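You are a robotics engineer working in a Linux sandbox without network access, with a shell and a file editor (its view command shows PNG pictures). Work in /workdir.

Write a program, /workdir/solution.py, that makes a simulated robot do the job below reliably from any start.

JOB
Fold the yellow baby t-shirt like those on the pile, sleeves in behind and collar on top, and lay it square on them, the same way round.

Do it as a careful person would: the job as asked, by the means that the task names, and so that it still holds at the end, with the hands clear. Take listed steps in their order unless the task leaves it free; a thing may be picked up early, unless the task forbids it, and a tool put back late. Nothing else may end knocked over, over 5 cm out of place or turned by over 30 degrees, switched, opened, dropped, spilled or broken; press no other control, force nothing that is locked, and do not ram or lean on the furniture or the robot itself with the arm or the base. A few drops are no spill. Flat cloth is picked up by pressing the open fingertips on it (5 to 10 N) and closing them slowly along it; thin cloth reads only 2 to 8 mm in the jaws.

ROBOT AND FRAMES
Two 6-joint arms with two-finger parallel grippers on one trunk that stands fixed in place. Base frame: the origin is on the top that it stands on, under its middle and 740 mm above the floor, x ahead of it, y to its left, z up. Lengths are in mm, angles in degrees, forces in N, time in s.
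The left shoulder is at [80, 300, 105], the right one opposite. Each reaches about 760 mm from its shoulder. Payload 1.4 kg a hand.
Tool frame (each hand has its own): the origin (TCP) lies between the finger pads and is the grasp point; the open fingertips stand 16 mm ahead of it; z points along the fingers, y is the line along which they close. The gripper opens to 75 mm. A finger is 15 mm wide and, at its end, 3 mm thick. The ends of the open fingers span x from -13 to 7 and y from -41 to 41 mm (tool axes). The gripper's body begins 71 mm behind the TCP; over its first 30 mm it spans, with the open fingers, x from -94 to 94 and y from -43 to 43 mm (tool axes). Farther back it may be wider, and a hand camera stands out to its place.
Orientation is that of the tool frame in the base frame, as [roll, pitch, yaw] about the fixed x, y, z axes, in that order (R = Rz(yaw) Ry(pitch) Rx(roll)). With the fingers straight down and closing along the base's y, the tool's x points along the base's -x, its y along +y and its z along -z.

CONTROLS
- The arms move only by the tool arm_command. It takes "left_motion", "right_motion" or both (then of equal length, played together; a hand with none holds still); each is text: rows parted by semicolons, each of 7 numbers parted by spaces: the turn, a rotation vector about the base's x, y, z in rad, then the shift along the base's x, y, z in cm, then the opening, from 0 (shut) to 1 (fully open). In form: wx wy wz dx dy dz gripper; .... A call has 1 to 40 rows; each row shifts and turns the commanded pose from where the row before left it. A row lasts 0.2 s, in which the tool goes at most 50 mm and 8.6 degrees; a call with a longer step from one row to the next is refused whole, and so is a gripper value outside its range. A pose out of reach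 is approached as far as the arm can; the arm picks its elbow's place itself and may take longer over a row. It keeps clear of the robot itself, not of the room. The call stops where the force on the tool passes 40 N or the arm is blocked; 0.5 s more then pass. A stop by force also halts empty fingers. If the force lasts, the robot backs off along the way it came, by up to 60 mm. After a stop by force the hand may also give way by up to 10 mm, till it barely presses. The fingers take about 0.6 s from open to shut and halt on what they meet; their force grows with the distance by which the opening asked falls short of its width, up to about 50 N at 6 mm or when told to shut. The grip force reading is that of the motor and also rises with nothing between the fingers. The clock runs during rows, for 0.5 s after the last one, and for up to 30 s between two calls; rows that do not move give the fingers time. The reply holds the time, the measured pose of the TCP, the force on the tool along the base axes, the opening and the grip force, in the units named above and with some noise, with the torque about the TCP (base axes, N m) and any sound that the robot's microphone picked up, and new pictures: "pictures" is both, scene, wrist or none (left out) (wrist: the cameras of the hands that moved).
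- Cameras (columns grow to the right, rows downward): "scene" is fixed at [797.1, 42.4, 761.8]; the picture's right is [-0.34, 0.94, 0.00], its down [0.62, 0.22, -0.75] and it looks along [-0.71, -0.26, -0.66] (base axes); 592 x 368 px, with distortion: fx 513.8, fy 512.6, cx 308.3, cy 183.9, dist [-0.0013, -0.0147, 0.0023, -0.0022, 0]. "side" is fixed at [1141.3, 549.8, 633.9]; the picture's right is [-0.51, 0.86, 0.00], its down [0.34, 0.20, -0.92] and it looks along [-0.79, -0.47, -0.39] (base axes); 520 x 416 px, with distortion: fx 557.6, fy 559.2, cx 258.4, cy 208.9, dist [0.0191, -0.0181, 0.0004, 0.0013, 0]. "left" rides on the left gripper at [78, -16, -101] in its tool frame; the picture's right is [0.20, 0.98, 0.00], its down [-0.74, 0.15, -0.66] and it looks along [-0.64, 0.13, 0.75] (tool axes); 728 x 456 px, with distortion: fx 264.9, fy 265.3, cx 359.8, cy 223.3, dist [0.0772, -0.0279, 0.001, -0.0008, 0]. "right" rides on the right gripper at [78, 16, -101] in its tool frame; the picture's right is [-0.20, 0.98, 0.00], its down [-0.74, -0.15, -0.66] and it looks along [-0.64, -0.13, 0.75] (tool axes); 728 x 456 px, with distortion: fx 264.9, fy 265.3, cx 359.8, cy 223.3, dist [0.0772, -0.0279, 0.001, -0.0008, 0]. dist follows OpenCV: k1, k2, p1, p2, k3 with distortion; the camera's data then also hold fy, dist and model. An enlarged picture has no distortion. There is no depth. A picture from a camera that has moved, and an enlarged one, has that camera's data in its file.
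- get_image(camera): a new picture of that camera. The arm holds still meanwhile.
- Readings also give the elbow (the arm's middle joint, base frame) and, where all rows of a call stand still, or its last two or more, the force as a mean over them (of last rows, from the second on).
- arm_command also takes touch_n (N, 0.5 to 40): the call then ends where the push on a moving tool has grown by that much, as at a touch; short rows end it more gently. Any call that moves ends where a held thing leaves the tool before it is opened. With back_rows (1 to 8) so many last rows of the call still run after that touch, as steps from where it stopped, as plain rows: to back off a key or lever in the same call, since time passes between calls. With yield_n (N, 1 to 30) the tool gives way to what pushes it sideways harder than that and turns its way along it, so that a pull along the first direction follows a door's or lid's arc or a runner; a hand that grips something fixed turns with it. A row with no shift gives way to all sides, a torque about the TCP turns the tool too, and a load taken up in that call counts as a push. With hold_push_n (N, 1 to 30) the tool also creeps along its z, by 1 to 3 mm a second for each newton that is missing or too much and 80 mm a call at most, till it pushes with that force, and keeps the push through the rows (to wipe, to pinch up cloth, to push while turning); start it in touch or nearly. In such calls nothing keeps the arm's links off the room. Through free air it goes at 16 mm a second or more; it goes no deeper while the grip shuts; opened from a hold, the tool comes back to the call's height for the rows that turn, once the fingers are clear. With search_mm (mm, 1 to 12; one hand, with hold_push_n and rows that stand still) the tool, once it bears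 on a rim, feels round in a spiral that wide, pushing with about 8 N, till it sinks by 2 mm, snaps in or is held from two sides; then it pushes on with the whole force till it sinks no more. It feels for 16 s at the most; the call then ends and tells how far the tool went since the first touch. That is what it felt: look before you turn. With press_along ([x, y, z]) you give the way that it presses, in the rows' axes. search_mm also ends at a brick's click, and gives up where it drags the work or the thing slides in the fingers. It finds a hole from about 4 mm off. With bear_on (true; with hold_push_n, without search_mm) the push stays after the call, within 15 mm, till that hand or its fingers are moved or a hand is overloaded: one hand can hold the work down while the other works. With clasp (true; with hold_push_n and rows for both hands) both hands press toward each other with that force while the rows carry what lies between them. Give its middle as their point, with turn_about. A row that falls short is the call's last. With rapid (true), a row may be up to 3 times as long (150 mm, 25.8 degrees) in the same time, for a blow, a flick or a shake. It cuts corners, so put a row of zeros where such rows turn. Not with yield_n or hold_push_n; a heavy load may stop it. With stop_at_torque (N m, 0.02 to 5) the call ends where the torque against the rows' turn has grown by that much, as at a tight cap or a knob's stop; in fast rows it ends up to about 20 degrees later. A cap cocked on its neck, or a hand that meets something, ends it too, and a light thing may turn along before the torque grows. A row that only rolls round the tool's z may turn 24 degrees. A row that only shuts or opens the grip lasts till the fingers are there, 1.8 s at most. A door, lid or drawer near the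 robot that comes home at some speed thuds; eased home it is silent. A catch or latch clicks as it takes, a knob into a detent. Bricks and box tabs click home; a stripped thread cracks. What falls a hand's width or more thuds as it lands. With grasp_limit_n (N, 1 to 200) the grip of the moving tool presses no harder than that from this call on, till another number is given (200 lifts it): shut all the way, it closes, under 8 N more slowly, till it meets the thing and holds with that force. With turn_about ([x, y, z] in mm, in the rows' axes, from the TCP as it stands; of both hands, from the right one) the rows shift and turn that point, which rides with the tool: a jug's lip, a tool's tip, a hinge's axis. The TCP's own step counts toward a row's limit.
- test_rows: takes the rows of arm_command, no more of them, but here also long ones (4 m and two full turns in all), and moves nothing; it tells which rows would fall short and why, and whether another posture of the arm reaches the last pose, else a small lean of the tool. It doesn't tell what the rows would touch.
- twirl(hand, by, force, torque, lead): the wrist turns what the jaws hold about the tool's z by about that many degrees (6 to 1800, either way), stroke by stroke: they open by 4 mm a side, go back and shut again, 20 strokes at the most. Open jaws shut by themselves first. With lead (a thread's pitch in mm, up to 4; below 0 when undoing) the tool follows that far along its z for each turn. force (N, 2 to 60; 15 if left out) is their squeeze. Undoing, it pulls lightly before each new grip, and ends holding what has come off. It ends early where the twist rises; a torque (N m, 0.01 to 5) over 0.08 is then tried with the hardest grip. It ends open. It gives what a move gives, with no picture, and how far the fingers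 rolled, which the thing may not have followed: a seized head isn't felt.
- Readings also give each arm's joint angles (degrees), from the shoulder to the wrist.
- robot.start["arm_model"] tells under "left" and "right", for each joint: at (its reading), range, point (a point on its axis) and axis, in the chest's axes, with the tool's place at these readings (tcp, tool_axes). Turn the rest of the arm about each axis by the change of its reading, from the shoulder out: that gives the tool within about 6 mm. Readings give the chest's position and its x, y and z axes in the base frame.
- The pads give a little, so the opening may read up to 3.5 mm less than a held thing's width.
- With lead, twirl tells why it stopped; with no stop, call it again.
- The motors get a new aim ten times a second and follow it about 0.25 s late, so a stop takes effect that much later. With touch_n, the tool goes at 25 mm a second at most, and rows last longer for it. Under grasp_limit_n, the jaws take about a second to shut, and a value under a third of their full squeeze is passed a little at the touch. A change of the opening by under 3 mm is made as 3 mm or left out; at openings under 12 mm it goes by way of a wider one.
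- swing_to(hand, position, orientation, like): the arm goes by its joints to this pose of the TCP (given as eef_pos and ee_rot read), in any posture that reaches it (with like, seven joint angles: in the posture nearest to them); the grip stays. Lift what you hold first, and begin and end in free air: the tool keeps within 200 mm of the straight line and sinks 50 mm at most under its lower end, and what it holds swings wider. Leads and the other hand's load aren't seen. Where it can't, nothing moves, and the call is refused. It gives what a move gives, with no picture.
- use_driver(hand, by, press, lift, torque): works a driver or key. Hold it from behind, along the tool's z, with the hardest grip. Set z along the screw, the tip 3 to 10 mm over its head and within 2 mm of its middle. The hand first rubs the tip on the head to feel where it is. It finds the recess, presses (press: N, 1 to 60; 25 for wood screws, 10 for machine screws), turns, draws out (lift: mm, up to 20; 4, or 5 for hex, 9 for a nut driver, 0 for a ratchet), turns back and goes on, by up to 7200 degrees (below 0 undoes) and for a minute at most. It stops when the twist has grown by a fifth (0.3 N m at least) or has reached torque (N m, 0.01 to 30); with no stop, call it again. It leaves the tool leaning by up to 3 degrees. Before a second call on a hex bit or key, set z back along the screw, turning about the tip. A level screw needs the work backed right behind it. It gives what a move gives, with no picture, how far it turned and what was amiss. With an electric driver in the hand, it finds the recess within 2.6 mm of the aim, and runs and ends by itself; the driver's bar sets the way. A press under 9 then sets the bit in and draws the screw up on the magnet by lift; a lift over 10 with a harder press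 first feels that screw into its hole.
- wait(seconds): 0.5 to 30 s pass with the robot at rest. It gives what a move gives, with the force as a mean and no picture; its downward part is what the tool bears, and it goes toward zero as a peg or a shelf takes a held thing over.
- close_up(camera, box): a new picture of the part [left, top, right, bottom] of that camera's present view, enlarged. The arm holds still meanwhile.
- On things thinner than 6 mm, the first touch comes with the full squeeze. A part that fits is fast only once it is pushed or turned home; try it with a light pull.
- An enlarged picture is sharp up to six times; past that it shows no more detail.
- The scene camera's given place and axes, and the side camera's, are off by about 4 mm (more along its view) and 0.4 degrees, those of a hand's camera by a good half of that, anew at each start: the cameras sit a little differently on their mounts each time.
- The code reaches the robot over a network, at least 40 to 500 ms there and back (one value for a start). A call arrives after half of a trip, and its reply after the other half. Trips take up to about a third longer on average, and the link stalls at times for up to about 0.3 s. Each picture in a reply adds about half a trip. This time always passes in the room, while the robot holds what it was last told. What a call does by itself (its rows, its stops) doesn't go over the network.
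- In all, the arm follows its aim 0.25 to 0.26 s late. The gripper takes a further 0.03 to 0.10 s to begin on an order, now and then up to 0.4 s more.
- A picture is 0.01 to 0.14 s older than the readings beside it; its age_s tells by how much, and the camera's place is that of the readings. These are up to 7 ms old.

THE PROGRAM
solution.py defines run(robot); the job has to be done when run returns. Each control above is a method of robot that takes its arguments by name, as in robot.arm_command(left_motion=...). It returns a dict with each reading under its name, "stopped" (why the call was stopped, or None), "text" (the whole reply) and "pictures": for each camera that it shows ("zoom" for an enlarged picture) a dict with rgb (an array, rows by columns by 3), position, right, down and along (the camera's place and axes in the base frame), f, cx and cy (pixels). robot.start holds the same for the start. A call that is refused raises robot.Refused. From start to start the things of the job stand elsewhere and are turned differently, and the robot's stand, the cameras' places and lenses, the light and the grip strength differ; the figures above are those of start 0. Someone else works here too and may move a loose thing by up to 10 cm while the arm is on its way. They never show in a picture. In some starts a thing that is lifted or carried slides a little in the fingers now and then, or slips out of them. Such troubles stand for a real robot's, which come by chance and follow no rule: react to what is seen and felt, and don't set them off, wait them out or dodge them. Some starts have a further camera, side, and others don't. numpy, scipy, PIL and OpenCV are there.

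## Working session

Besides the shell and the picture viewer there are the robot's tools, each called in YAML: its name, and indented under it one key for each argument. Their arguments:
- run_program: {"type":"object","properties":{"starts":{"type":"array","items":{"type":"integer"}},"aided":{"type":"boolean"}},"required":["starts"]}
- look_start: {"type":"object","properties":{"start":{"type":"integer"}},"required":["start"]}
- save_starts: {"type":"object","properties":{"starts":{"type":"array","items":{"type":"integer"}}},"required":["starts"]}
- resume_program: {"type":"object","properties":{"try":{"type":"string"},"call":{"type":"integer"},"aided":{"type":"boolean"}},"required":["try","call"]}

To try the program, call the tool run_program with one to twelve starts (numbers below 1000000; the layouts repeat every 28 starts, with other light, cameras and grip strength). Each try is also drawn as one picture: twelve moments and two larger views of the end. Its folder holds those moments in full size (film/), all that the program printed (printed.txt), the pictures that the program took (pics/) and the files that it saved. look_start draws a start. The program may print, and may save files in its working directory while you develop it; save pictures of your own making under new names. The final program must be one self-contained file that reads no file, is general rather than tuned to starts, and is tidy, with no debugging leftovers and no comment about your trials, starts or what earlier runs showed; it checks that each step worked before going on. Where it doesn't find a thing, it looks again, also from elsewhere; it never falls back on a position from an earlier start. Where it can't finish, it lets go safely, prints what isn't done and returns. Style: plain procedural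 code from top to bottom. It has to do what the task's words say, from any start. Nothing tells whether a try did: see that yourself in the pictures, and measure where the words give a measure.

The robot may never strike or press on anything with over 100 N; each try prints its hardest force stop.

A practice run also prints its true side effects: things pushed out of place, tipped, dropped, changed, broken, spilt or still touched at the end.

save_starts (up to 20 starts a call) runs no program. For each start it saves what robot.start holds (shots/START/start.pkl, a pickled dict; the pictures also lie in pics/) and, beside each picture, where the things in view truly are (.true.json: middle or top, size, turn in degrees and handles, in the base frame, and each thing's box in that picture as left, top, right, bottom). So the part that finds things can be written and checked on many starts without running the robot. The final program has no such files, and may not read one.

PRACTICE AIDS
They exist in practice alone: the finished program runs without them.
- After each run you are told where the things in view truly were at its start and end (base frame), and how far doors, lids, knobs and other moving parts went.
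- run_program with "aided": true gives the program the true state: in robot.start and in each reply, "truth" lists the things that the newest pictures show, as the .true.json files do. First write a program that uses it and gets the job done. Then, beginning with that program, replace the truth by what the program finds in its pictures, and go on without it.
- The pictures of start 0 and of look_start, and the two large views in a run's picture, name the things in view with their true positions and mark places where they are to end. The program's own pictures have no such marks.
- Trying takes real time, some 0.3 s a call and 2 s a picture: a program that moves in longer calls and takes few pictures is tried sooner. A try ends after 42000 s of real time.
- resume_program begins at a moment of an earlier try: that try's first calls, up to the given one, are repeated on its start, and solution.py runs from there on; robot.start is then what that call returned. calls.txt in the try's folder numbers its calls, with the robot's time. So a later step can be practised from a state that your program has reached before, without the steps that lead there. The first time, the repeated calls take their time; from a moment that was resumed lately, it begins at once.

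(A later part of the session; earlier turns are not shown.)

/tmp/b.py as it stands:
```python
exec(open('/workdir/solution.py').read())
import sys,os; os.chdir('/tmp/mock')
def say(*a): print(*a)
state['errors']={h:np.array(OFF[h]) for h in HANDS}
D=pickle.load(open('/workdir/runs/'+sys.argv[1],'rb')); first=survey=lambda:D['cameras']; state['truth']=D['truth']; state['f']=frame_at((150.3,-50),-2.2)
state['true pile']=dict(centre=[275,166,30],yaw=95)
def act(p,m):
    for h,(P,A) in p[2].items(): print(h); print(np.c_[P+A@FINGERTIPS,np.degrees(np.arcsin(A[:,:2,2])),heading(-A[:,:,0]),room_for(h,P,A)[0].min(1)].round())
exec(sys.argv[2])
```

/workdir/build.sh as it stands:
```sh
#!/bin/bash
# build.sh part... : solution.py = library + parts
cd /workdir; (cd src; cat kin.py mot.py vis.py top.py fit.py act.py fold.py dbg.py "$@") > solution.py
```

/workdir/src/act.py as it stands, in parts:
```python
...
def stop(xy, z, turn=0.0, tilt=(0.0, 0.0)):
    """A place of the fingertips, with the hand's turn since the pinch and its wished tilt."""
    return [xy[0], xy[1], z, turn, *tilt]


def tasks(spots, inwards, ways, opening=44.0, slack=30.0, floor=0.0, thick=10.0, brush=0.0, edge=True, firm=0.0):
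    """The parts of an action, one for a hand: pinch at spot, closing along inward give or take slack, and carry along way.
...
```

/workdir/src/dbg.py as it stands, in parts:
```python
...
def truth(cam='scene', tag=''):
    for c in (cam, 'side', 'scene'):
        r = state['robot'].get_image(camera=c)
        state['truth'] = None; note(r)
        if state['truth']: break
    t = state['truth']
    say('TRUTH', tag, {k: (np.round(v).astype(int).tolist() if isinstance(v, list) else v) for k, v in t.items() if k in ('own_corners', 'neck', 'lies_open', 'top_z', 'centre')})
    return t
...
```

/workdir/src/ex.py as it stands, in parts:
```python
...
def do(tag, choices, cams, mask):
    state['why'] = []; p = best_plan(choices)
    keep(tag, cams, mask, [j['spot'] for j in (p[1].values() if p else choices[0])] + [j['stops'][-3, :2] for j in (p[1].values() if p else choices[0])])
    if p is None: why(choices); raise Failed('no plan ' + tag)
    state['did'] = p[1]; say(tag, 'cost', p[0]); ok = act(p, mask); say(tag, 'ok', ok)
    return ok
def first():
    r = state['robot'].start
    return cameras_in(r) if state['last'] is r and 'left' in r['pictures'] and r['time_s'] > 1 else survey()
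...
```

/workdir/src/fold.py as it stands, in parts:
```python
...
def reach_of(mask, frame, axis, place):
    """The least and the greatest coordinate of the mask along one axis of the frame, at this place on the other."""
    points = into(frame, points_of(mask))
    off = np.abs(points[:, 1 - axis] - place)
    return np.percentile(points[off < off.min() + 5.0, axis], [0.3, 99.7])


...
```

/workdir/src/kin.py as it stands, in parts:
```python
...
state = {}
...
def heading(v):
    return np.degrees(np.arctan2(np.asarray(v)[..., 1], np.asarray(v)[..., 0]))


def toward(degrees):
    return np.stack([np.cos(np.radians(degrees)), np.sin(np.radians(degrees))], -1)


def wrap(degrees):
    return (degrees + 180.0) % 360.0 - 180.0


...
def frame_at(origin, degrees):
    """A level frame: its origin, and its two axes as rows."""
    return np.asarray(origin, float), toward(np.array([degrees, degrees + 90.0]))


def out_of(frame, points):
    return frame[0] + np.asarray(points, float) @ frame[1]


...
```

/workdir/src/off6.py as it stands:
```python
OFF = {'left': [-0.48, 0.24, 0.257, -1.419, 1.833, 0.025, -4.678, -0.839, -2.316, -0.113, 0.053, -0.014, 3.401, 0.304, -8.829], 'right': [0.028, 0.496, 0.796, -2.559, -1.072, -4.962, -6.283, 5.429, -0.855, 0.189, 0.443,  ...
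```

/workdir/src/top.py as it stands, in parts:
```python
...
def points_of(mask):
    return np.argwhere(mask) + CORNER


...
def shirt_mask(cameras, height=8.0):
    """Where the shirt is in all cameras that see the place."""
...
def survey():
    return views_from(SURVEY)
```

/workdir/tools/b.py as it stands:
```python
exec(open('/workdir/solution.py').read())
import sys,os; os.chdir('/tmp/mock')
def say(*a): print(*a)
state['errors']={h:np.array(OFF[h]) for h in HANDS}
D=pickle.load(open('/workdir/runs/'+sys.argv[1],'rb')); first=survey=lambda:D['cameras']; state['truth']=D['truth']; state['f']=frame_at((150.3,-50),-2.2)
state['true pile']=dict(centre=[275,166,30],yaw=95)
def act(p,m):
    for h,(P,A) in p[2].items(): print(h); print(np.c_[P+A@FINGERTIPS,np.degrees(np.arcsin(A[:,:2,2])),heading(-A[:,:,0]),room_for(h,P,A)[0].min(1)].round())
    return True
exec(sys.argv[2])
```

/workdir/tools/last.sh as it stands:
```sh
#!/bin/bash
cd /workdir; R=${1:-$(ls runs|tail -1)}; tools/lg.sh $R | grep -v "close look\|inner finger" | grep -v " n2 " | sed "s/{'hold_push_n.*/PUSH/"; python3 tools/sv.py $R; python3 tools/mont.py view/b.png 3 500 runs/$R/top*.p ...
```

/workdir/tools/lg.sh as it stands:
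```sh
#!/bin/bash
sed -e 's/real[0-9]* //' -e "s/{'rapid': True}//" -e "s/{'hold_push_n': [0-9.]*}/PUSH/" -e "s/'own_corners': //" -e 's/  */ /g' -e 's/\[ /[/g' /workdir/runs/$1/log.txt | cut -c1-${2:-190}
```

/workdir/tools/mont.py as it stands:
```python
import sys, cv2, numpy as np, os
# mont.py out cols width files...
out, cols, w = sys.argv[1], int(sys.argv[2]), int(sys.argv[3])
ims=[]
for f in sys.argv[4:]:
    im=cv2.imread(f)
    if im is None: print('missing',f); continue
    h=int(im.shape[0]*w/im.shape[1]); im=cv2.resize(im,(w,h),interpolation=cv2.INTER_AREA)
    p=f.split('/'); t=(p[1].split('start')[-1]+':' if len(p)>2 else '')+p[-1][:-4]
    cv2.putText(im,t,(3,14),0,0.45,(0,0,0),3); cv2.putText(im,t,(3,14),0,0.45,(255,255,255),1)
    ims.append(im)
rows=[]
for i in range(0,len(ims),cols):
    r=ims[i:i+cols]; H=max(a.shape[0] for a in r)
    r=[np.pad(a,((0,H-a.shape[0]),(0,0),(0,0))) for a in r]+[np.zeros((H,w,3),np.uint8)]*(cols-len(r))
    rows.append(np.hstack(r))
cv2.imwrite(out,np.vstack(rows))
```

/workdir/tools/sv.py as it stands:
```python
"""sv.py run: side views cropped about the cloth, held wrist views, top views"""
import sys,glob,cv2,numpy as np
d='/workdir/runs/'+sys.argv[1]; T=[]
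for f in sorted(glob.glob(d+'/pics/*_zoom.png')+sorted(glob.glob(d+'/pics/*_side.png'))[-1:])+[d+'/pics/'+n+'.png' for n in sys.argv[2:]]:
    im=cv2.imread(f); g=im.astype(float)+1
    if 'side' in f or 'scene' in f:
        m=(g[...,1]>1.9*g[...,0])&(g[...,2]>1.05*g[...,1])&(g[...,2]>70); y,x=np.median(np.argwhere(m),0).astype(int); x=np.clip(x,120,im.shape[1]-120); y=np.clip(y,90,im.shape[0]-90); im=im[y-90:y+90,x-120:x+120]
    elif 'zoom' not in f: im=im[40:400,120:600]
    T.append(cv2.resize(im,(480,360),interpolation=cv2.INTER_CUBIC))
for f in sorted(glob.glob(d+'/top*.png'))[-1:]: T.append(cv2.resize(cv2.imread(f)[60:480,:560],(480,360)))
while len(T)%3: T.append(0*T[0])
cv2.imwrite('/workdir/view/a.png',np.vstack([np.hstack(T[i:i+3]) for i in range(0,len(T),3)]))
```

View /workdir/view/a.png

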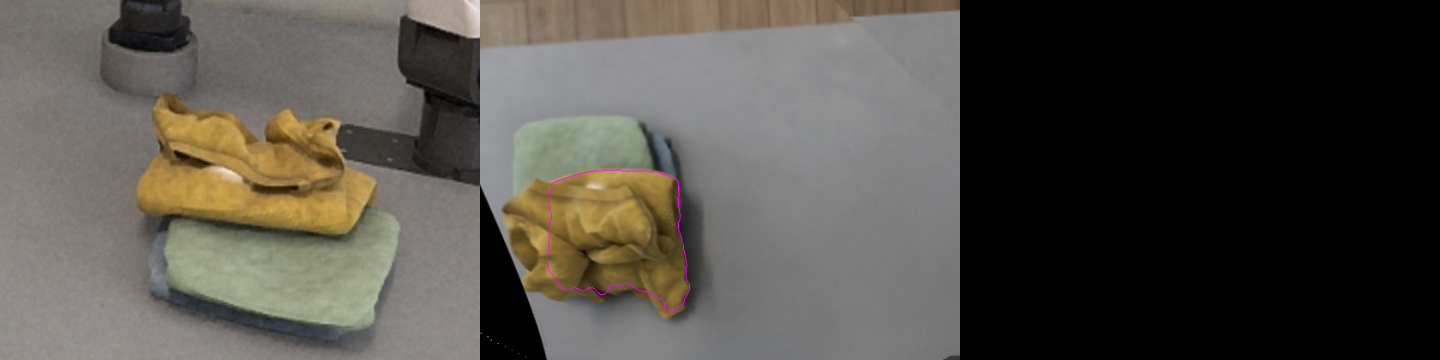

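View /workdir/view/b.png

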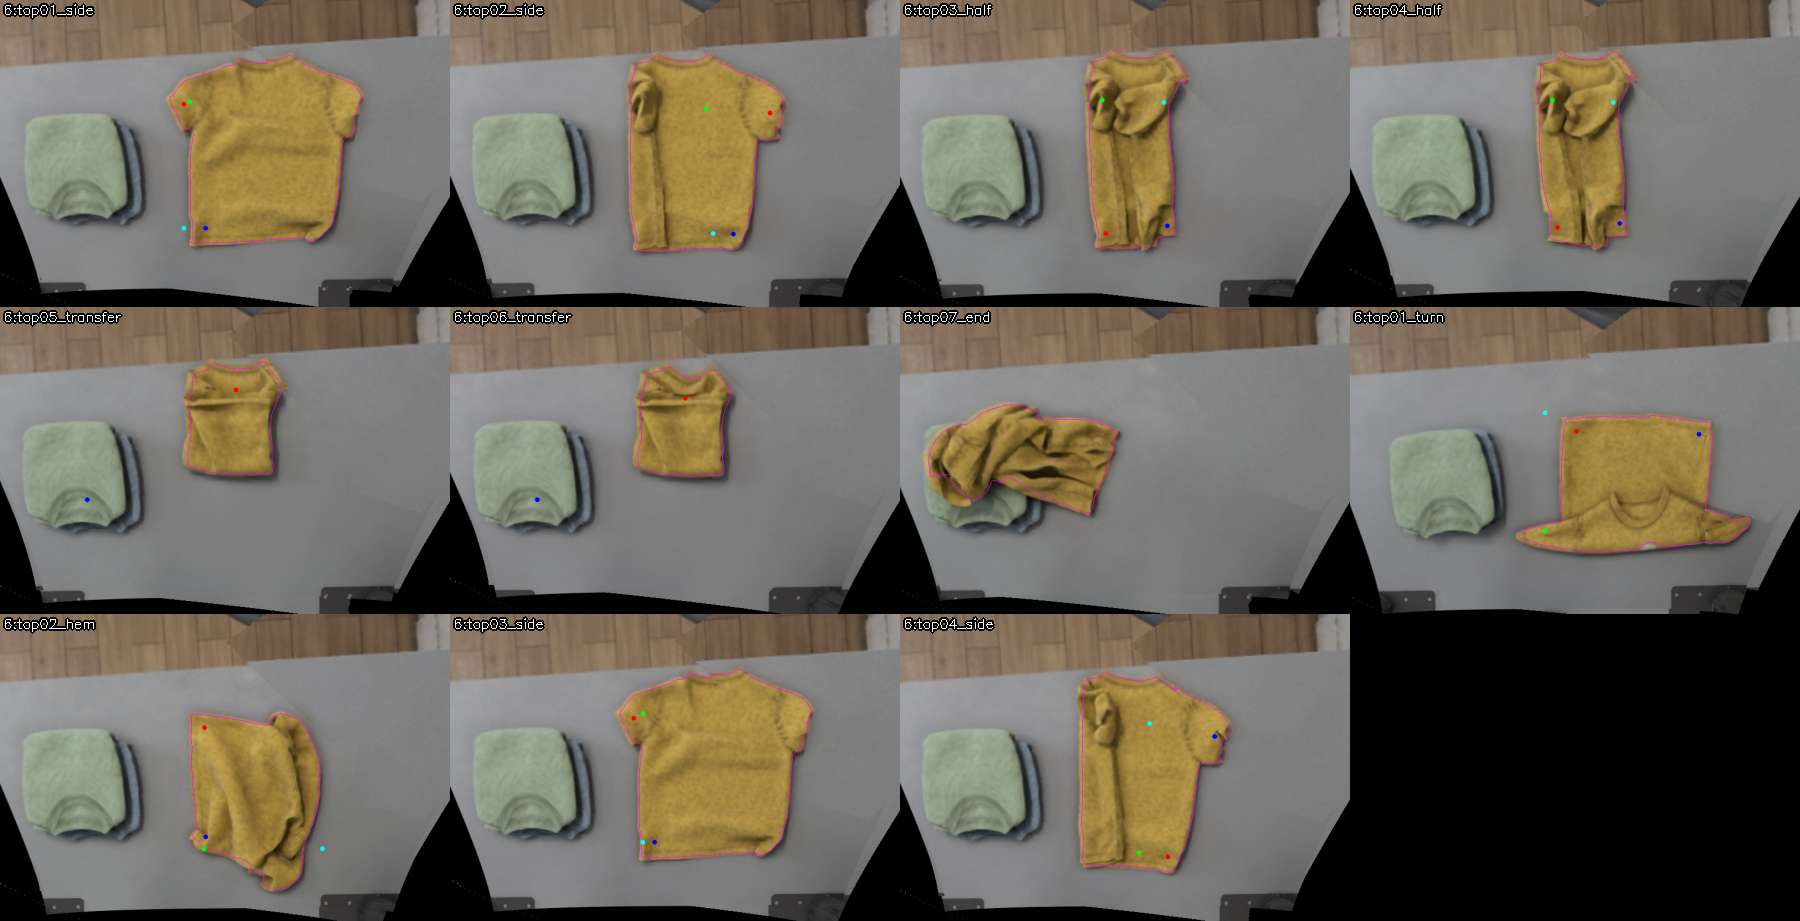

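```bash
cd /workdir; cat > src/e22.py <<'EOF'

def turning(mask, frame, pile, a0=95.0):
    turn = wrap(heading(pile[1][0]) + 180 - heading(frame[1][0]))
    u = reach_of(mask, frame, 0, 0.0)[0]; lo, hi = reach_of(mask, frame, 1, u + 35); v = (lo + hi) / 2; half = (hi - lo) / 2 - 22
    say('packet', reach_of(mask, frame, 0, 0.0), lo, hi); ways = []
    for side in (1.0, -1.0):
        way = [(out_of(frame, (u + 35, v)), 100.0, 0.0, 0.0), (out_of(frame, (u + 90, v)), 200.0, 0.0, 0.0)]
        way += [(out_of(pile, (a, 0.0)), z, 1.0, back) for a, z, back in ((a0, 235, 0), (a0 - 30, 190, 0), (0, 135, 10), (-45, 92, 25), (-72, 66, 35))]
        ways.append([stop(xy + side * half * toward(heading(frame[1][1]) + share * turn), z, share * turn, back * pile[1][0]) for xy, z, share, back in way])
    spots = out_of(frame, [(reach_of(mask, frame, 0, w)[0] + 32, w) for w in (v + half, v - half)])
    return [tasks(spots, [frame[1][0]] * 2, ways, 56.0, 25.0, thick=30.0)]
def z(cams):
    mask = shirt_mask(cams, 15); state['peek'] = (7, 4, 2)
    return do('u', turning(mask, frame_at(points_of(mask).mean(0), -1), frame_at((291, 194), 182)), cams, mask)
def steps():
    z(first()) or z(survey())
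EOF
./build.sh off6.py ex.py e22.py; python3 tools/b.py 021_start6/top05_transfer.pkl 'steps()'; grep -h "truly, at the end" -r runs/029_start6/*.txt | head -2; sed -n 74,78p runs/021_start6/calls.txt
```

```text
packet [-92.4  86.6] -66.91450343248894 74.05536519096933
KEPT 1 u area 25681 {'top_z': 52.0, 'own_corners': [[414, -86, 21], [426, -30, 30], [397, 12, 19], [409, -31, 8]], 'lies_open': 0.3, 'neck': [480, -63, 3]}
u cost 36.66990377120798
left
[[299.  -1. 101.   6. -16. -88.  25.]
 [299.  -1.  50.   6. -18. -89.  38.]
 [299.  -1.   6.   6. -18. -89.  27.]
 [327.  -0.  17.   6. -18. -89.  33.]
 [323.  -0. 103.   6. -18. -89.  25.]
 [350.  -1. 153.   5. -18. -93.   9.]
 [378.  -1. 204.  11. -22. -96.   5.]
 [317.  79. 216.  18. -23. -97.  17.]
 [256. 159. 228.  25. -23. -97.  15.]
 [194. 239. 240.  33. -23. -97.   5.]
 [224. 240. 194.  21. -21. -94.   5.]
 [289. 242. 138.   5. -19. -94.   8.]
 [334. 244.  95.  -4. -16. -94.   9.]
 [361. 245.  68.  -4. -13. -94.  14.]
 [368. 245.  78.  -3. -13. -94.  12.]
 [396. 246. 123.   1. -13. -94.   5.]]
right
[[ 294. -107.  104.   -8.   37.  114.   20.]
 [ 294. -107.   53.   -8.   38.  114.   32.]
 [ 294. -107.    9.   -8.   38.  114.   10.]
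 [ 320.  -97.   20.   -8.   38.  114.   16.]
 [ 321.  -97.  106.   -7.   38.  115.   21.]
 [ 349.  -97.  156.   -1.   38.  117.   16.]
 [ 376.  -98.  206.    2.   37.  115.    5.]
 [ 317.  -18.  217.   -2.   34.  114.    7.]
 [ 257.   62.  229.   -3.   32.  112.    6.]
 [ 198.  142.  241.   -2.   34.  110.    5.]
 [ 228.  143.  196.   -7.   34.  109.   13.]
 [ 293.  146.  141.  -11.   37.  108.   15.]
 [ 338.  147.   99.  -17.   42.  106.   15.]
 [ 365.  148.   74.  -19.   49.  106.   19.]
 [ 372.  148.   84.  -19.   50.  106.   16.]
 [ 400.  149.  130.  -16.   54.  106.    5.]]
u ok True
74 205.3 s arm_command
75 209.9 s arm_command
76 214.8 s arm_command
77 218.9 s arm_command
78 220.3 s arm_command
```

```bash
cd /workdir; cat >> src/ex.py <<'EOF'
def true_pile():
    if 'robot' in state: truth('side')
    t = state['true pile']; say('pile', t['centre'], t['yaw']); return frame_at(t['centre'][:2], t['yaw'] + 90)
EOF
sed -i 's/frame_at((291, 194), 182)/true_pile()/; s/56.0, 25.0/56.0, 8.0/' src/e22.py; ./build.sh off6.py ex.py e22.py; python3 tools/b.py 021_start6/top05_transfer.pkl 'steps()' | sed -n '1,9p;20,25p'
```

```text
pile [275, 166, 30] 95
packet [-92.4  86.6] -66.91450343248894 74.05536519096933
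KEPT 1 u area 25681 {'top_z': 52.0, 'own_corners': [[414, -86, 21], [426, -30, 30], [397, 12, 19], [409, -31, 8]], 'lies_open': 0.3, 'neck': [480, -63, 3]}
u cost 28.299175181952148
left
[[ 299.    4.  102.    3.  -23.  -99.   29.]
 [ 299.    4.   51.    3.  -23.  -99.   41.]
 [ 299.    4.    7.    3.  -23.  -99.   27.]
 [ 327.   -0.   18.    3.  -23.  -99.   32.]
 [ 349.  221.   81.   -5.  -29.  -95.   11.]
 [ 377.  224.  126.   -1.  -29.  -94.    5.]]
right
[[ 292. -100.  104.    1.   38.   99.   32.]
 [ 292. -100.   53.    1.   38.   99.   34.]
 [ 292. -100.    9.    1.   38.   99.   12.]
```

resume_program:
  try: "021_start6"
  call: 76
  aided: true

```text
start 6: the program ran to its end; ended at 239 s after 15 calls; force stops 0; side effects: none; picture: runs/046_start6/film.png
truly, at the start (base frame, mm): baby t-shirt middle [324.0, -192.0, 28.0], its own corners (two of the hem, then the upper outer ends) [[347.0, -171.0, 1.0], [314.0, -150.0, 1.0], [268.0, -218.0, 1.0], [384.0, -113.0, 24.0]], the middle of its top edge [387.0, -243.0, 8.0], 25% lying open; folded baby t-shirt middle [275.0, 166.0, 30.0], turned 95.0 degrees; folded baby t-shirt middle [279.0, 164.0, 10.0], turned 92.0 degrees
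truly, at the end (base frame, mm): baby t-shirt middle [291.0, 167.0, 55.0], its own corners (two of the hem, then the upper outer ends) [[258.0, 112.0, 37.0], [273.0, 196.0, 42.0], [265.0, 238.0, 41.0], [215.0, 185.0, 48.0]], the middle of its top edge [188.0, 164.0, 15.0], 31% lying open
real 1626
```

```bash
cd /workdir; tools/last.sh
```

```text
TRUTH {'centre': [371, -50, 15], 'top_z': 52.0, [[414, -86, 21], [426, -30, 30], [397, 12, 19], [409, -31, 8]], 'lies_open': 0.3, 'neck': [480, -63, 3]}
pile [275, 166, 30] 95
packet [-92.2 86.8] -66.99165855473713 73.04880028594563
KEPT 1 u area 25629 {'top_z': 52.0, [[414, -86, 21], [426, -30, 30], [397, 12, 19], [409, -31, 8]], 'lies_open': 0.3, 'neck': [480, -63, 3]}
u cost 30.499020425341907
 t220.0 n15 l [301 1 101] lag[-1 1 1] F[0 1 1] w56.2 | r [288 -98 105] lag[3 -3 -2] F[2 1 2] w56.3 
 t225.2 n10 l [330 -9 2] lag[-6 6 -5] F[-4 3 12] w7.4 | r [324 -89 3] lag[-3 -9 -5] F[-2 -1 10] w7.7 PUSH
 t227.3 n7 l [385 -5 203] lag[-7 3 2] F[-2 2 -3] w6.9 | r [381 -92 206] lag[-4 -5 0] F[-2 0 -2] w7.0 
TRUTH {[[408, -88, 101], [413, -20, 103], [411, 24, 108], [379, -19, 100]], 'neck': [367, -49, 31]}
 t230.4 n9 l [183 199 241] lag[-6 7 -1] F[1 1 1] w6.7 | r [185 115 240] lag[-1 -5 1] F[-2 -3 -2] w6.9 
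TRUTH {[[202, 118, 127], [206, 179, 144], [211, 222, 145], [172, 187, 135]], 'neck': [156, 163, 66]}
 t232.2 n4 l [273 213 137] lag[-2 1 3] F[-2 0 -2] w6.7 | r [280 116 136] lag[0 2 5] F[-3 -3 -3] w6.9 
TRUTH {[[256, 111, 37], [273, 197, 42], [265, 237, 42], [212, 185, 41]], 'neck': [184, 164, 8]}
 t234.9 n8 l [386 221 124] lag[-8 2 2] F[-2 -1 -2] w23.8 | r [390 131 128] lag[-4 -3 1] F[-5 -2 -2] w23.8 
u ok True
 t238.7 n15 l [348 11 430] lag[-4 1 4] F[-1 0 -2] w0.0 | r [350 -157 387] lag[-3 2 3] F[1 -1 1] w0.0 
KEPT 2 end area 29093 {'top_z': 83.0, [[258, 112, 37], [273, 196, 42], [265, 238, 41], [215, 185, 48]], 'lies_open': 0.31, 'neck': [188, 164, 15]}
TRUTH {'centre': [291, 167, 55], 'top_z': 83.0, [[258, 112, 37], [273, 196, 42], [265, 238, 41], [215, 185, 48]], 'lies_open': 0.31, 'neck': [188, 164, 15]}
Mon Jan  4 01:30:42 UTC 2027
89 234.9 s arm_command
90 238.7 s arm_command
91 239.3 s get_image
```

View /workdir/view/a.png

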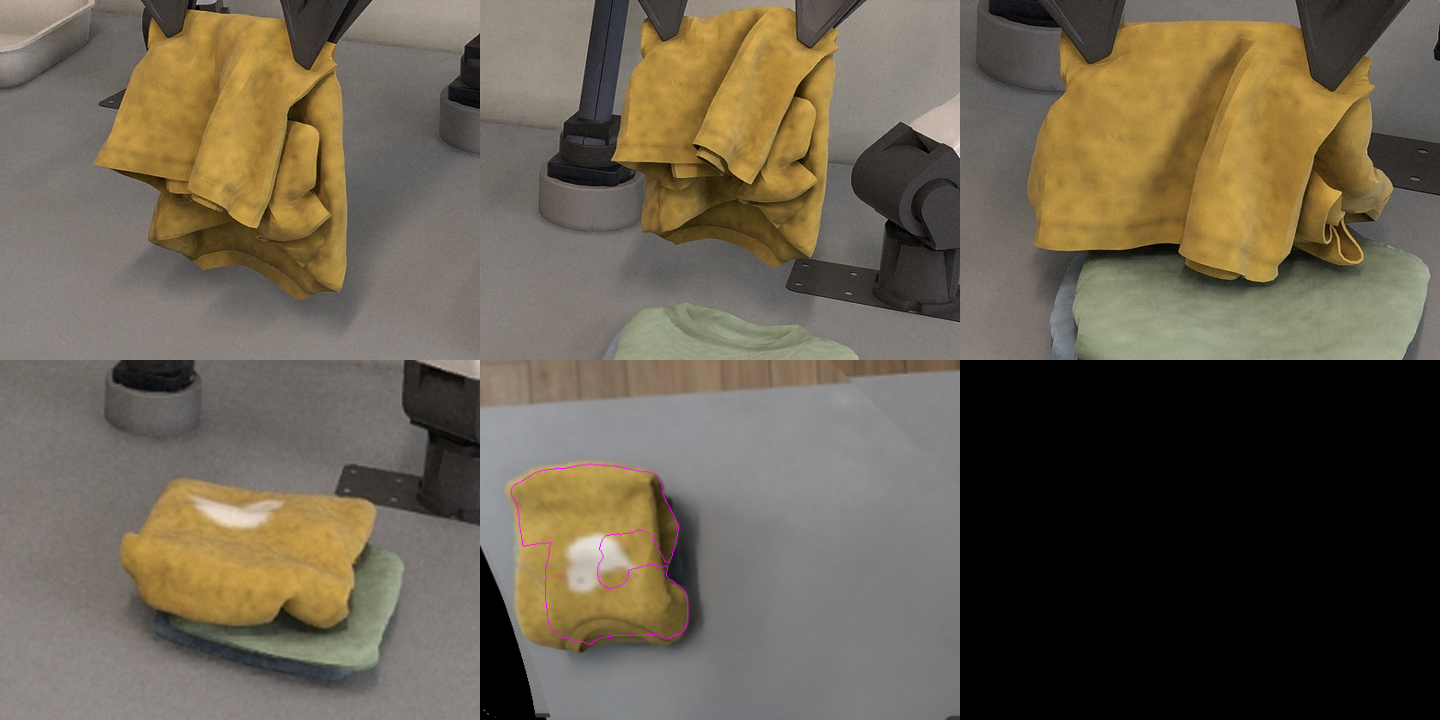

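```bash
cd /workdir; ls runs/008_start0; cat old/act.py | sed -n 1,200p | grep -n "def " ; sed -n '/^def drag_out/,$p' old/act.py; cat old/e5.py | head -80
```

```text
calls.txt
film.png
log.txt
printed.txt
replies.txt
solution.py
top01_drag.pkl
top01_drag.png
top02_drag.pkl
top02_drag.png
top03_ends.pkl
top03_ends.png
top04_pair.pkl
top04_pair.png
top05_pair.pkl
top05_pair.png
top06_end.pkl
top06_end.png
4:def gap(a, b):
8:def room_for(hand, p, axes):
16:def on_table(xy, axes, height=0.0):
22:def pinch_choices(hand, xy, closing, slack=45.0):
37:def plan_pinches(targets, slack=45.0):
57:def held_axes(hand, p, yaw, least_lean=0.0):
63:def pinch(spots, grips, opening=0.8):
81:def let_go(hands):
85:def shake(hands):
89:def drag_out(hand, spot, closing):
107:def spread(spots, grips, span=None):
115:    def both(centre, share, distance):
120:    def carry(stations, **options):
def drag_out(hand, spot, closing):
    """Lifts the shirt by one spot till it hangs free and lays it out across the table."""
    plan = plan_pinches({hand: (spot, closing)}, 90.0)
    if plan is None:
        raise Failed("a spot of the shirt is out of reach")
    pinch({hand: spot}, plan[1])
    yaw = plan[1][hand][0]
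    top = np.array([290.0, -10.0, 440.0])
    path = [at(spot, 120.0), (at(spot, 200.0) + top) / 2, top]
    move({hand: [(p, held_axes(hand, p, yaw)) for p in path]}, speed=65.0, rest=1)
    if state["variant"]["shake"]:
        shake([hand])
    truth("side", "hanging")
    path = [[290.0, -40.0, 330.0], [290.0, -190.0, 170.0], [290.0, -310.0, 70.0], [290.0, -370.0, 30.0]]
    move({hand: [(np.array(p), held_axes(hand, p, a)) for p, a in zip(path, np.linspace(yaw, 0.0, 5)[1:])]})
    let_go([hand])


def spread(spots, grips, span=None):
    """Lifts the shirt by two spots, pulls it taut between the hands and lays it down toward the robot."""
    pinch(spots, grips)
    line = spots["left"] - spots["right"]
    turn = wrap(90.0 - heading(line))
    apart = np.linalg.norm(line)
    middle = (spots["left"] + spots["right"]) / 2

    def both(centre, share, distance):
        way = at(toward(heading(line) + share * turn), 0.0)
        places = {hand: np.array(centre) + SIDE[hand] * way * distance / 2 for hand in HANDS}
        return {hand: (p, held_axes(hand, p, grips[hand][0] + share * turn, 15.0)) for hand, p in places.items()}

    def carry(stations, **options):
        poses = [both(*station) for station in stations]
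        return move({hand: [station[hand] for station in poses] for hand in HANDS}, **options)

    top = np.array([380.0, -115.0, 370.0])
    carry([(at(middle, 90.0), 0.0, apart), ((at(middle, 150.0) + top) / 2, 0.5, apart - 10), (top, 1.0, apart - 10)], speed=60.0)
    carry([(top, 1.0, 430.0)], speed=8.0, touch_n=6.0)
    apart = np.linalg.norm(pose("left")[0] - pose("right")[0])
    say("span", apart)
    if state["variant"]["shake"]:
        shake(HANDS)
    truth("side", "hanging by two")
    drop = 320.0 if apart < 330.0 else 240.0
    end = 170.0 if apart < 270.0 else 195.0
    carry([([end + drop - 10, -115.0, drop + 30], 1.0, apart), ([end + drop - 40, -115.0, drop - 70], 1.0, apart - 5),
           ([end + 90, -115.0, 75.0], 1.0, apart - 5), ([end, -115.0, 28.0], 1.0, apart - 5)])
    let_go(HANDS)


def run(robot):
    begin(robot)
    rng = np.random.default_rng(int(abs(robot.start['pictures']['scene']['position']).sum() * 10))
    home = {h: np.array([15.0 * -SIDE[h], -10, 80, 85, 0, 0]) for h in HANDS}
    swing(home, 0.5, rest=2)
    data = []
    def probe(kind, paths):
        text = {}
        for h, path in paths.items():
            p, a = reading(h); rows = []
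            for q, b in path:
                rows.append(' '.join('%.4f' % v for v in [*turn_between(a, b), *((q - p) / 10), 0.5])); p, a = q, b
            text[h + '_motion'] = '; '.join(rows)
        try: r = robot.test_rows(**text)['text']
        except robot.Refused as e: r = 'REFUSED %s' % e
        data.append((kind, paths, {h: reading(h) for h in HANDS}, r))
    def lead(h, p, a):
        q1 = joints_for(h, p, a)[0]
        return [(pts[-1], ax) for pts, ax in (arm_points(h, q) for q in np.linspace(home[h], q1, 5)[1:])]
    def some_axes(h, p, lo, hi):
        b = bearing(h, p)
        return rot('z', b) @ rot('x', rng.normal(0, 10)) @ rot('z', -b) @ tool_axes(b + rng.uniform(-112, 112), rng.uniform(lo, hi), b)
    t0 = time.time()
    while len(data) < 700 and time.time() - t0 < 400:
        kind = ('own', 'pair', 'pair', 'mast')[len(data) % 4]
        if kind == 'own':
            h = HANDS[rng.integers(2)]; way = toward(-SIDE[h] * rng.uniform(-20, 85)); z = rng.uniform(15, 130)
            a = some_axes(h, arm_base(h) + way, -30, 25)
            ps = [at(arm_base(h) + way * r, z) for r in np.arange(290, 50, -8.0)]
            ps = [p for p in ps if joints_for(h, p, a)[1] > 0]
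            if len(ps) < 8: continue
            probe(kind, {h: lead(h, ps[0], a) + [(p, a) for p in ps[1:]]})
        elif kind == 'mast':
            h = HANDS[rng.integers(2)]; way = toward(rng.uniform(-60, 60)); z = rng.uniform(15, 200)
            a = some_axes(h, way * 100, -20, 30)
            ps = [at(way * r, z) for r in np.arange(260, 20, -8.0)]
            if min(joints_for(h, p, a)[1] for p in ps[:20]) < 0 or room_for(h, ps[0], a) < 10: continue
            probe(kind, {h: lead(h, ps[0], a) + [(p, a) for p in ps[1:]]})
        else:
            c = np.array([rng.uniform(150, 420), rng.uniform(-200, 200), rng.uniform(20, 200)]); way = at(toward(90 + rng.normal(0, 40)), rng.normal(0, 0.1))
            A = {h: some_axes(h, c + SIDE[h] * way * 80, -10, 45) for h in HANDS}
            ds = np.arange(330, 20, -10.0)
            P = {h: [c + SIDE[h] * way * d / 2 for d in ds] for h in HANDS}
            ok = [i for i in range(len(ds)) if all(room_for(h, P[h][i], A[h]) > 3 and P[h][i][2] > 10 for h in HANDS)]
            if len(ok) < 22 or ok[-1] - ok[0] != len(ok) - 1 or ok[0] > 5: continue
            probe(kind, {h: lead(h, P[h][ok[0]], A[h]) + [(P[h][i], A[h]) for i in ok[1:]] for h in HANDS})
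    pickle.dump(data, open('probe.pkl', 'wb'))
    print(len(data), time.time() - t0)
```

```bash
cd /workdir; sed -n '/^def run/,$p' runs/008_start0/solution.py; grep -n "^def " runs/008_start0/solution.py | tail -12; F=""; for s in 0 1 2 3 4 5; do F="$F $(ls runs/008_start$s/top0*.png | tr '\n' ' ')"; ls runs/008_start$s/top0*.png | wc -l; done; python3 tools/mont.py view/a.png 6 320 $F;  F=""; for s in 6 7 8 9 10 14; do F="$F $(ls runs/008_start$s/top0*.png | tr '\n' ' ')"; ls runs/008_start$s/top0*.png | wc -l; done; python3 tools/mont.py view/b.png 6 320 $F
```

```text
def run(robot):
    begin(robot); note(robot.start)
    code = int(abs(robot.start['pictures']['scene']['position']).sum() * 10)
    code = VAR.get(code, 0)
    state['variant'] = V = dict(force=code & 1, across=code >> 1 & 1, shake=code >> 2 & 1)
    say(V)
    calibrate(); say(state['offsets'], state['room_yaw'])
    for step in range(2):
        cams = survey(); mask = shirt_mask(cams); pts = points_of(mask); c = pts.mean(0)
        if step == 0:
            ok = pts[np.linalg.norm(pts - arm_base('right'), axis=1) > 150]
            way = unit(ok[np.argmax(np.linalg.norm(ok - c, axis=1))] - c)
        else: way = np.array([0, 1.0])
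        tip, u = tip_of(mask, way)
        spot = tip - u * (20 if V['across'] else 12)
        keep('drag', cams, mask, [spot])
        drag_out('right', spot, heading(u) + 90 * V['across'])
    cams = survey(); mask = shirt_mask(cams)
    T = {h: tip_of(mask, np.array([0, SIDE[h]])) for h in HANDS}
    spots = {h: T[h][0] - T[h][1] * 18 for h in HANDS}
    keep('ends', cams, mask, list(spots.values()))
    cl = heading(spots['left'] - spots['right']) + 90
    plan = plan_pinches({h: (spots[h], cl) for h in HANDS}, 90)
    spread(spots, plan[1])
    for step in range(2):
        cams = survey(); mask = shirt_mask(cams); t = state['truth']; C = np.array(t['own_corners'])[:, :2]
        if t['lies_open'] > 0.9: break
        depth = ndimage.distance_transform_edt(mask); pts = points_of(mask); best = None
        for i, j in ((0, 1), (2, 3), (0, 2), (1, 3)):
            for a, b in ((i, j), (j, i)):
                spots = {}
                for h, k in (('left', a), ('right', b)):
                    near = pts[np.linalg.norm(pts - C[k], axis=1) < 40]
                    spots[h] = C[k] + unit(near.mean(0) - C[k]) * 16 if len(near) else C[k]
                line = spots['left'] - spots['right']
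                if abs(wrap(heading(line) - 90)) > 100: continue
                plan = plan_pinches({h: (spots[h], heading(line) + 90) for h in HANDS}, 60)
                if plan is None: continue
                cost = plan[0] * 0.2 + depth[cell(C[a])] + depth[cell(C[b])] + (20 if abs(i - j) == 2 else 0) + 10 * (i == 2)
                if best is None or cost < best[0]: best = cost, spots, plan[1], (a, b)
        keep('pair', cams, mask, list(C) + (list(best[1].values()) if best else []))
        if best is None: break
        say('pair', best)
        spread(best[1], best[2])
    cams = survey(); keep('end', cams, shirt_mask(cams))
    print(V, 'open', state['truth']['lies_open'], 'real', int(time.time() - T0))
VAR = {16013: 0, 15684: 1, 15541: 2, 15939: 3, 18415: 4, 13425: 5, 19612: 6, 11508: 7, 16864: 8, 24259: 9, 13248: 10, 15429: 11}
539:def let_go(hands):
543:def shake(hands):
547:def drag_out(hand, spot, closing):
565:def spread(spots, grips, span=None):
600:def say(*a):
602:def log(rows, options, r):
609:def note(r):
612:def truth(cam='scene', tag=''):
620:def shown(rgb, mask=None, marks=()):
627:def keep(tag, cameras, mask=None, marks=()):
636:def tip_of(mask, way):
642:def run(robot):
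6
6
6
6
6
6
6
6
6
6
6
6
```

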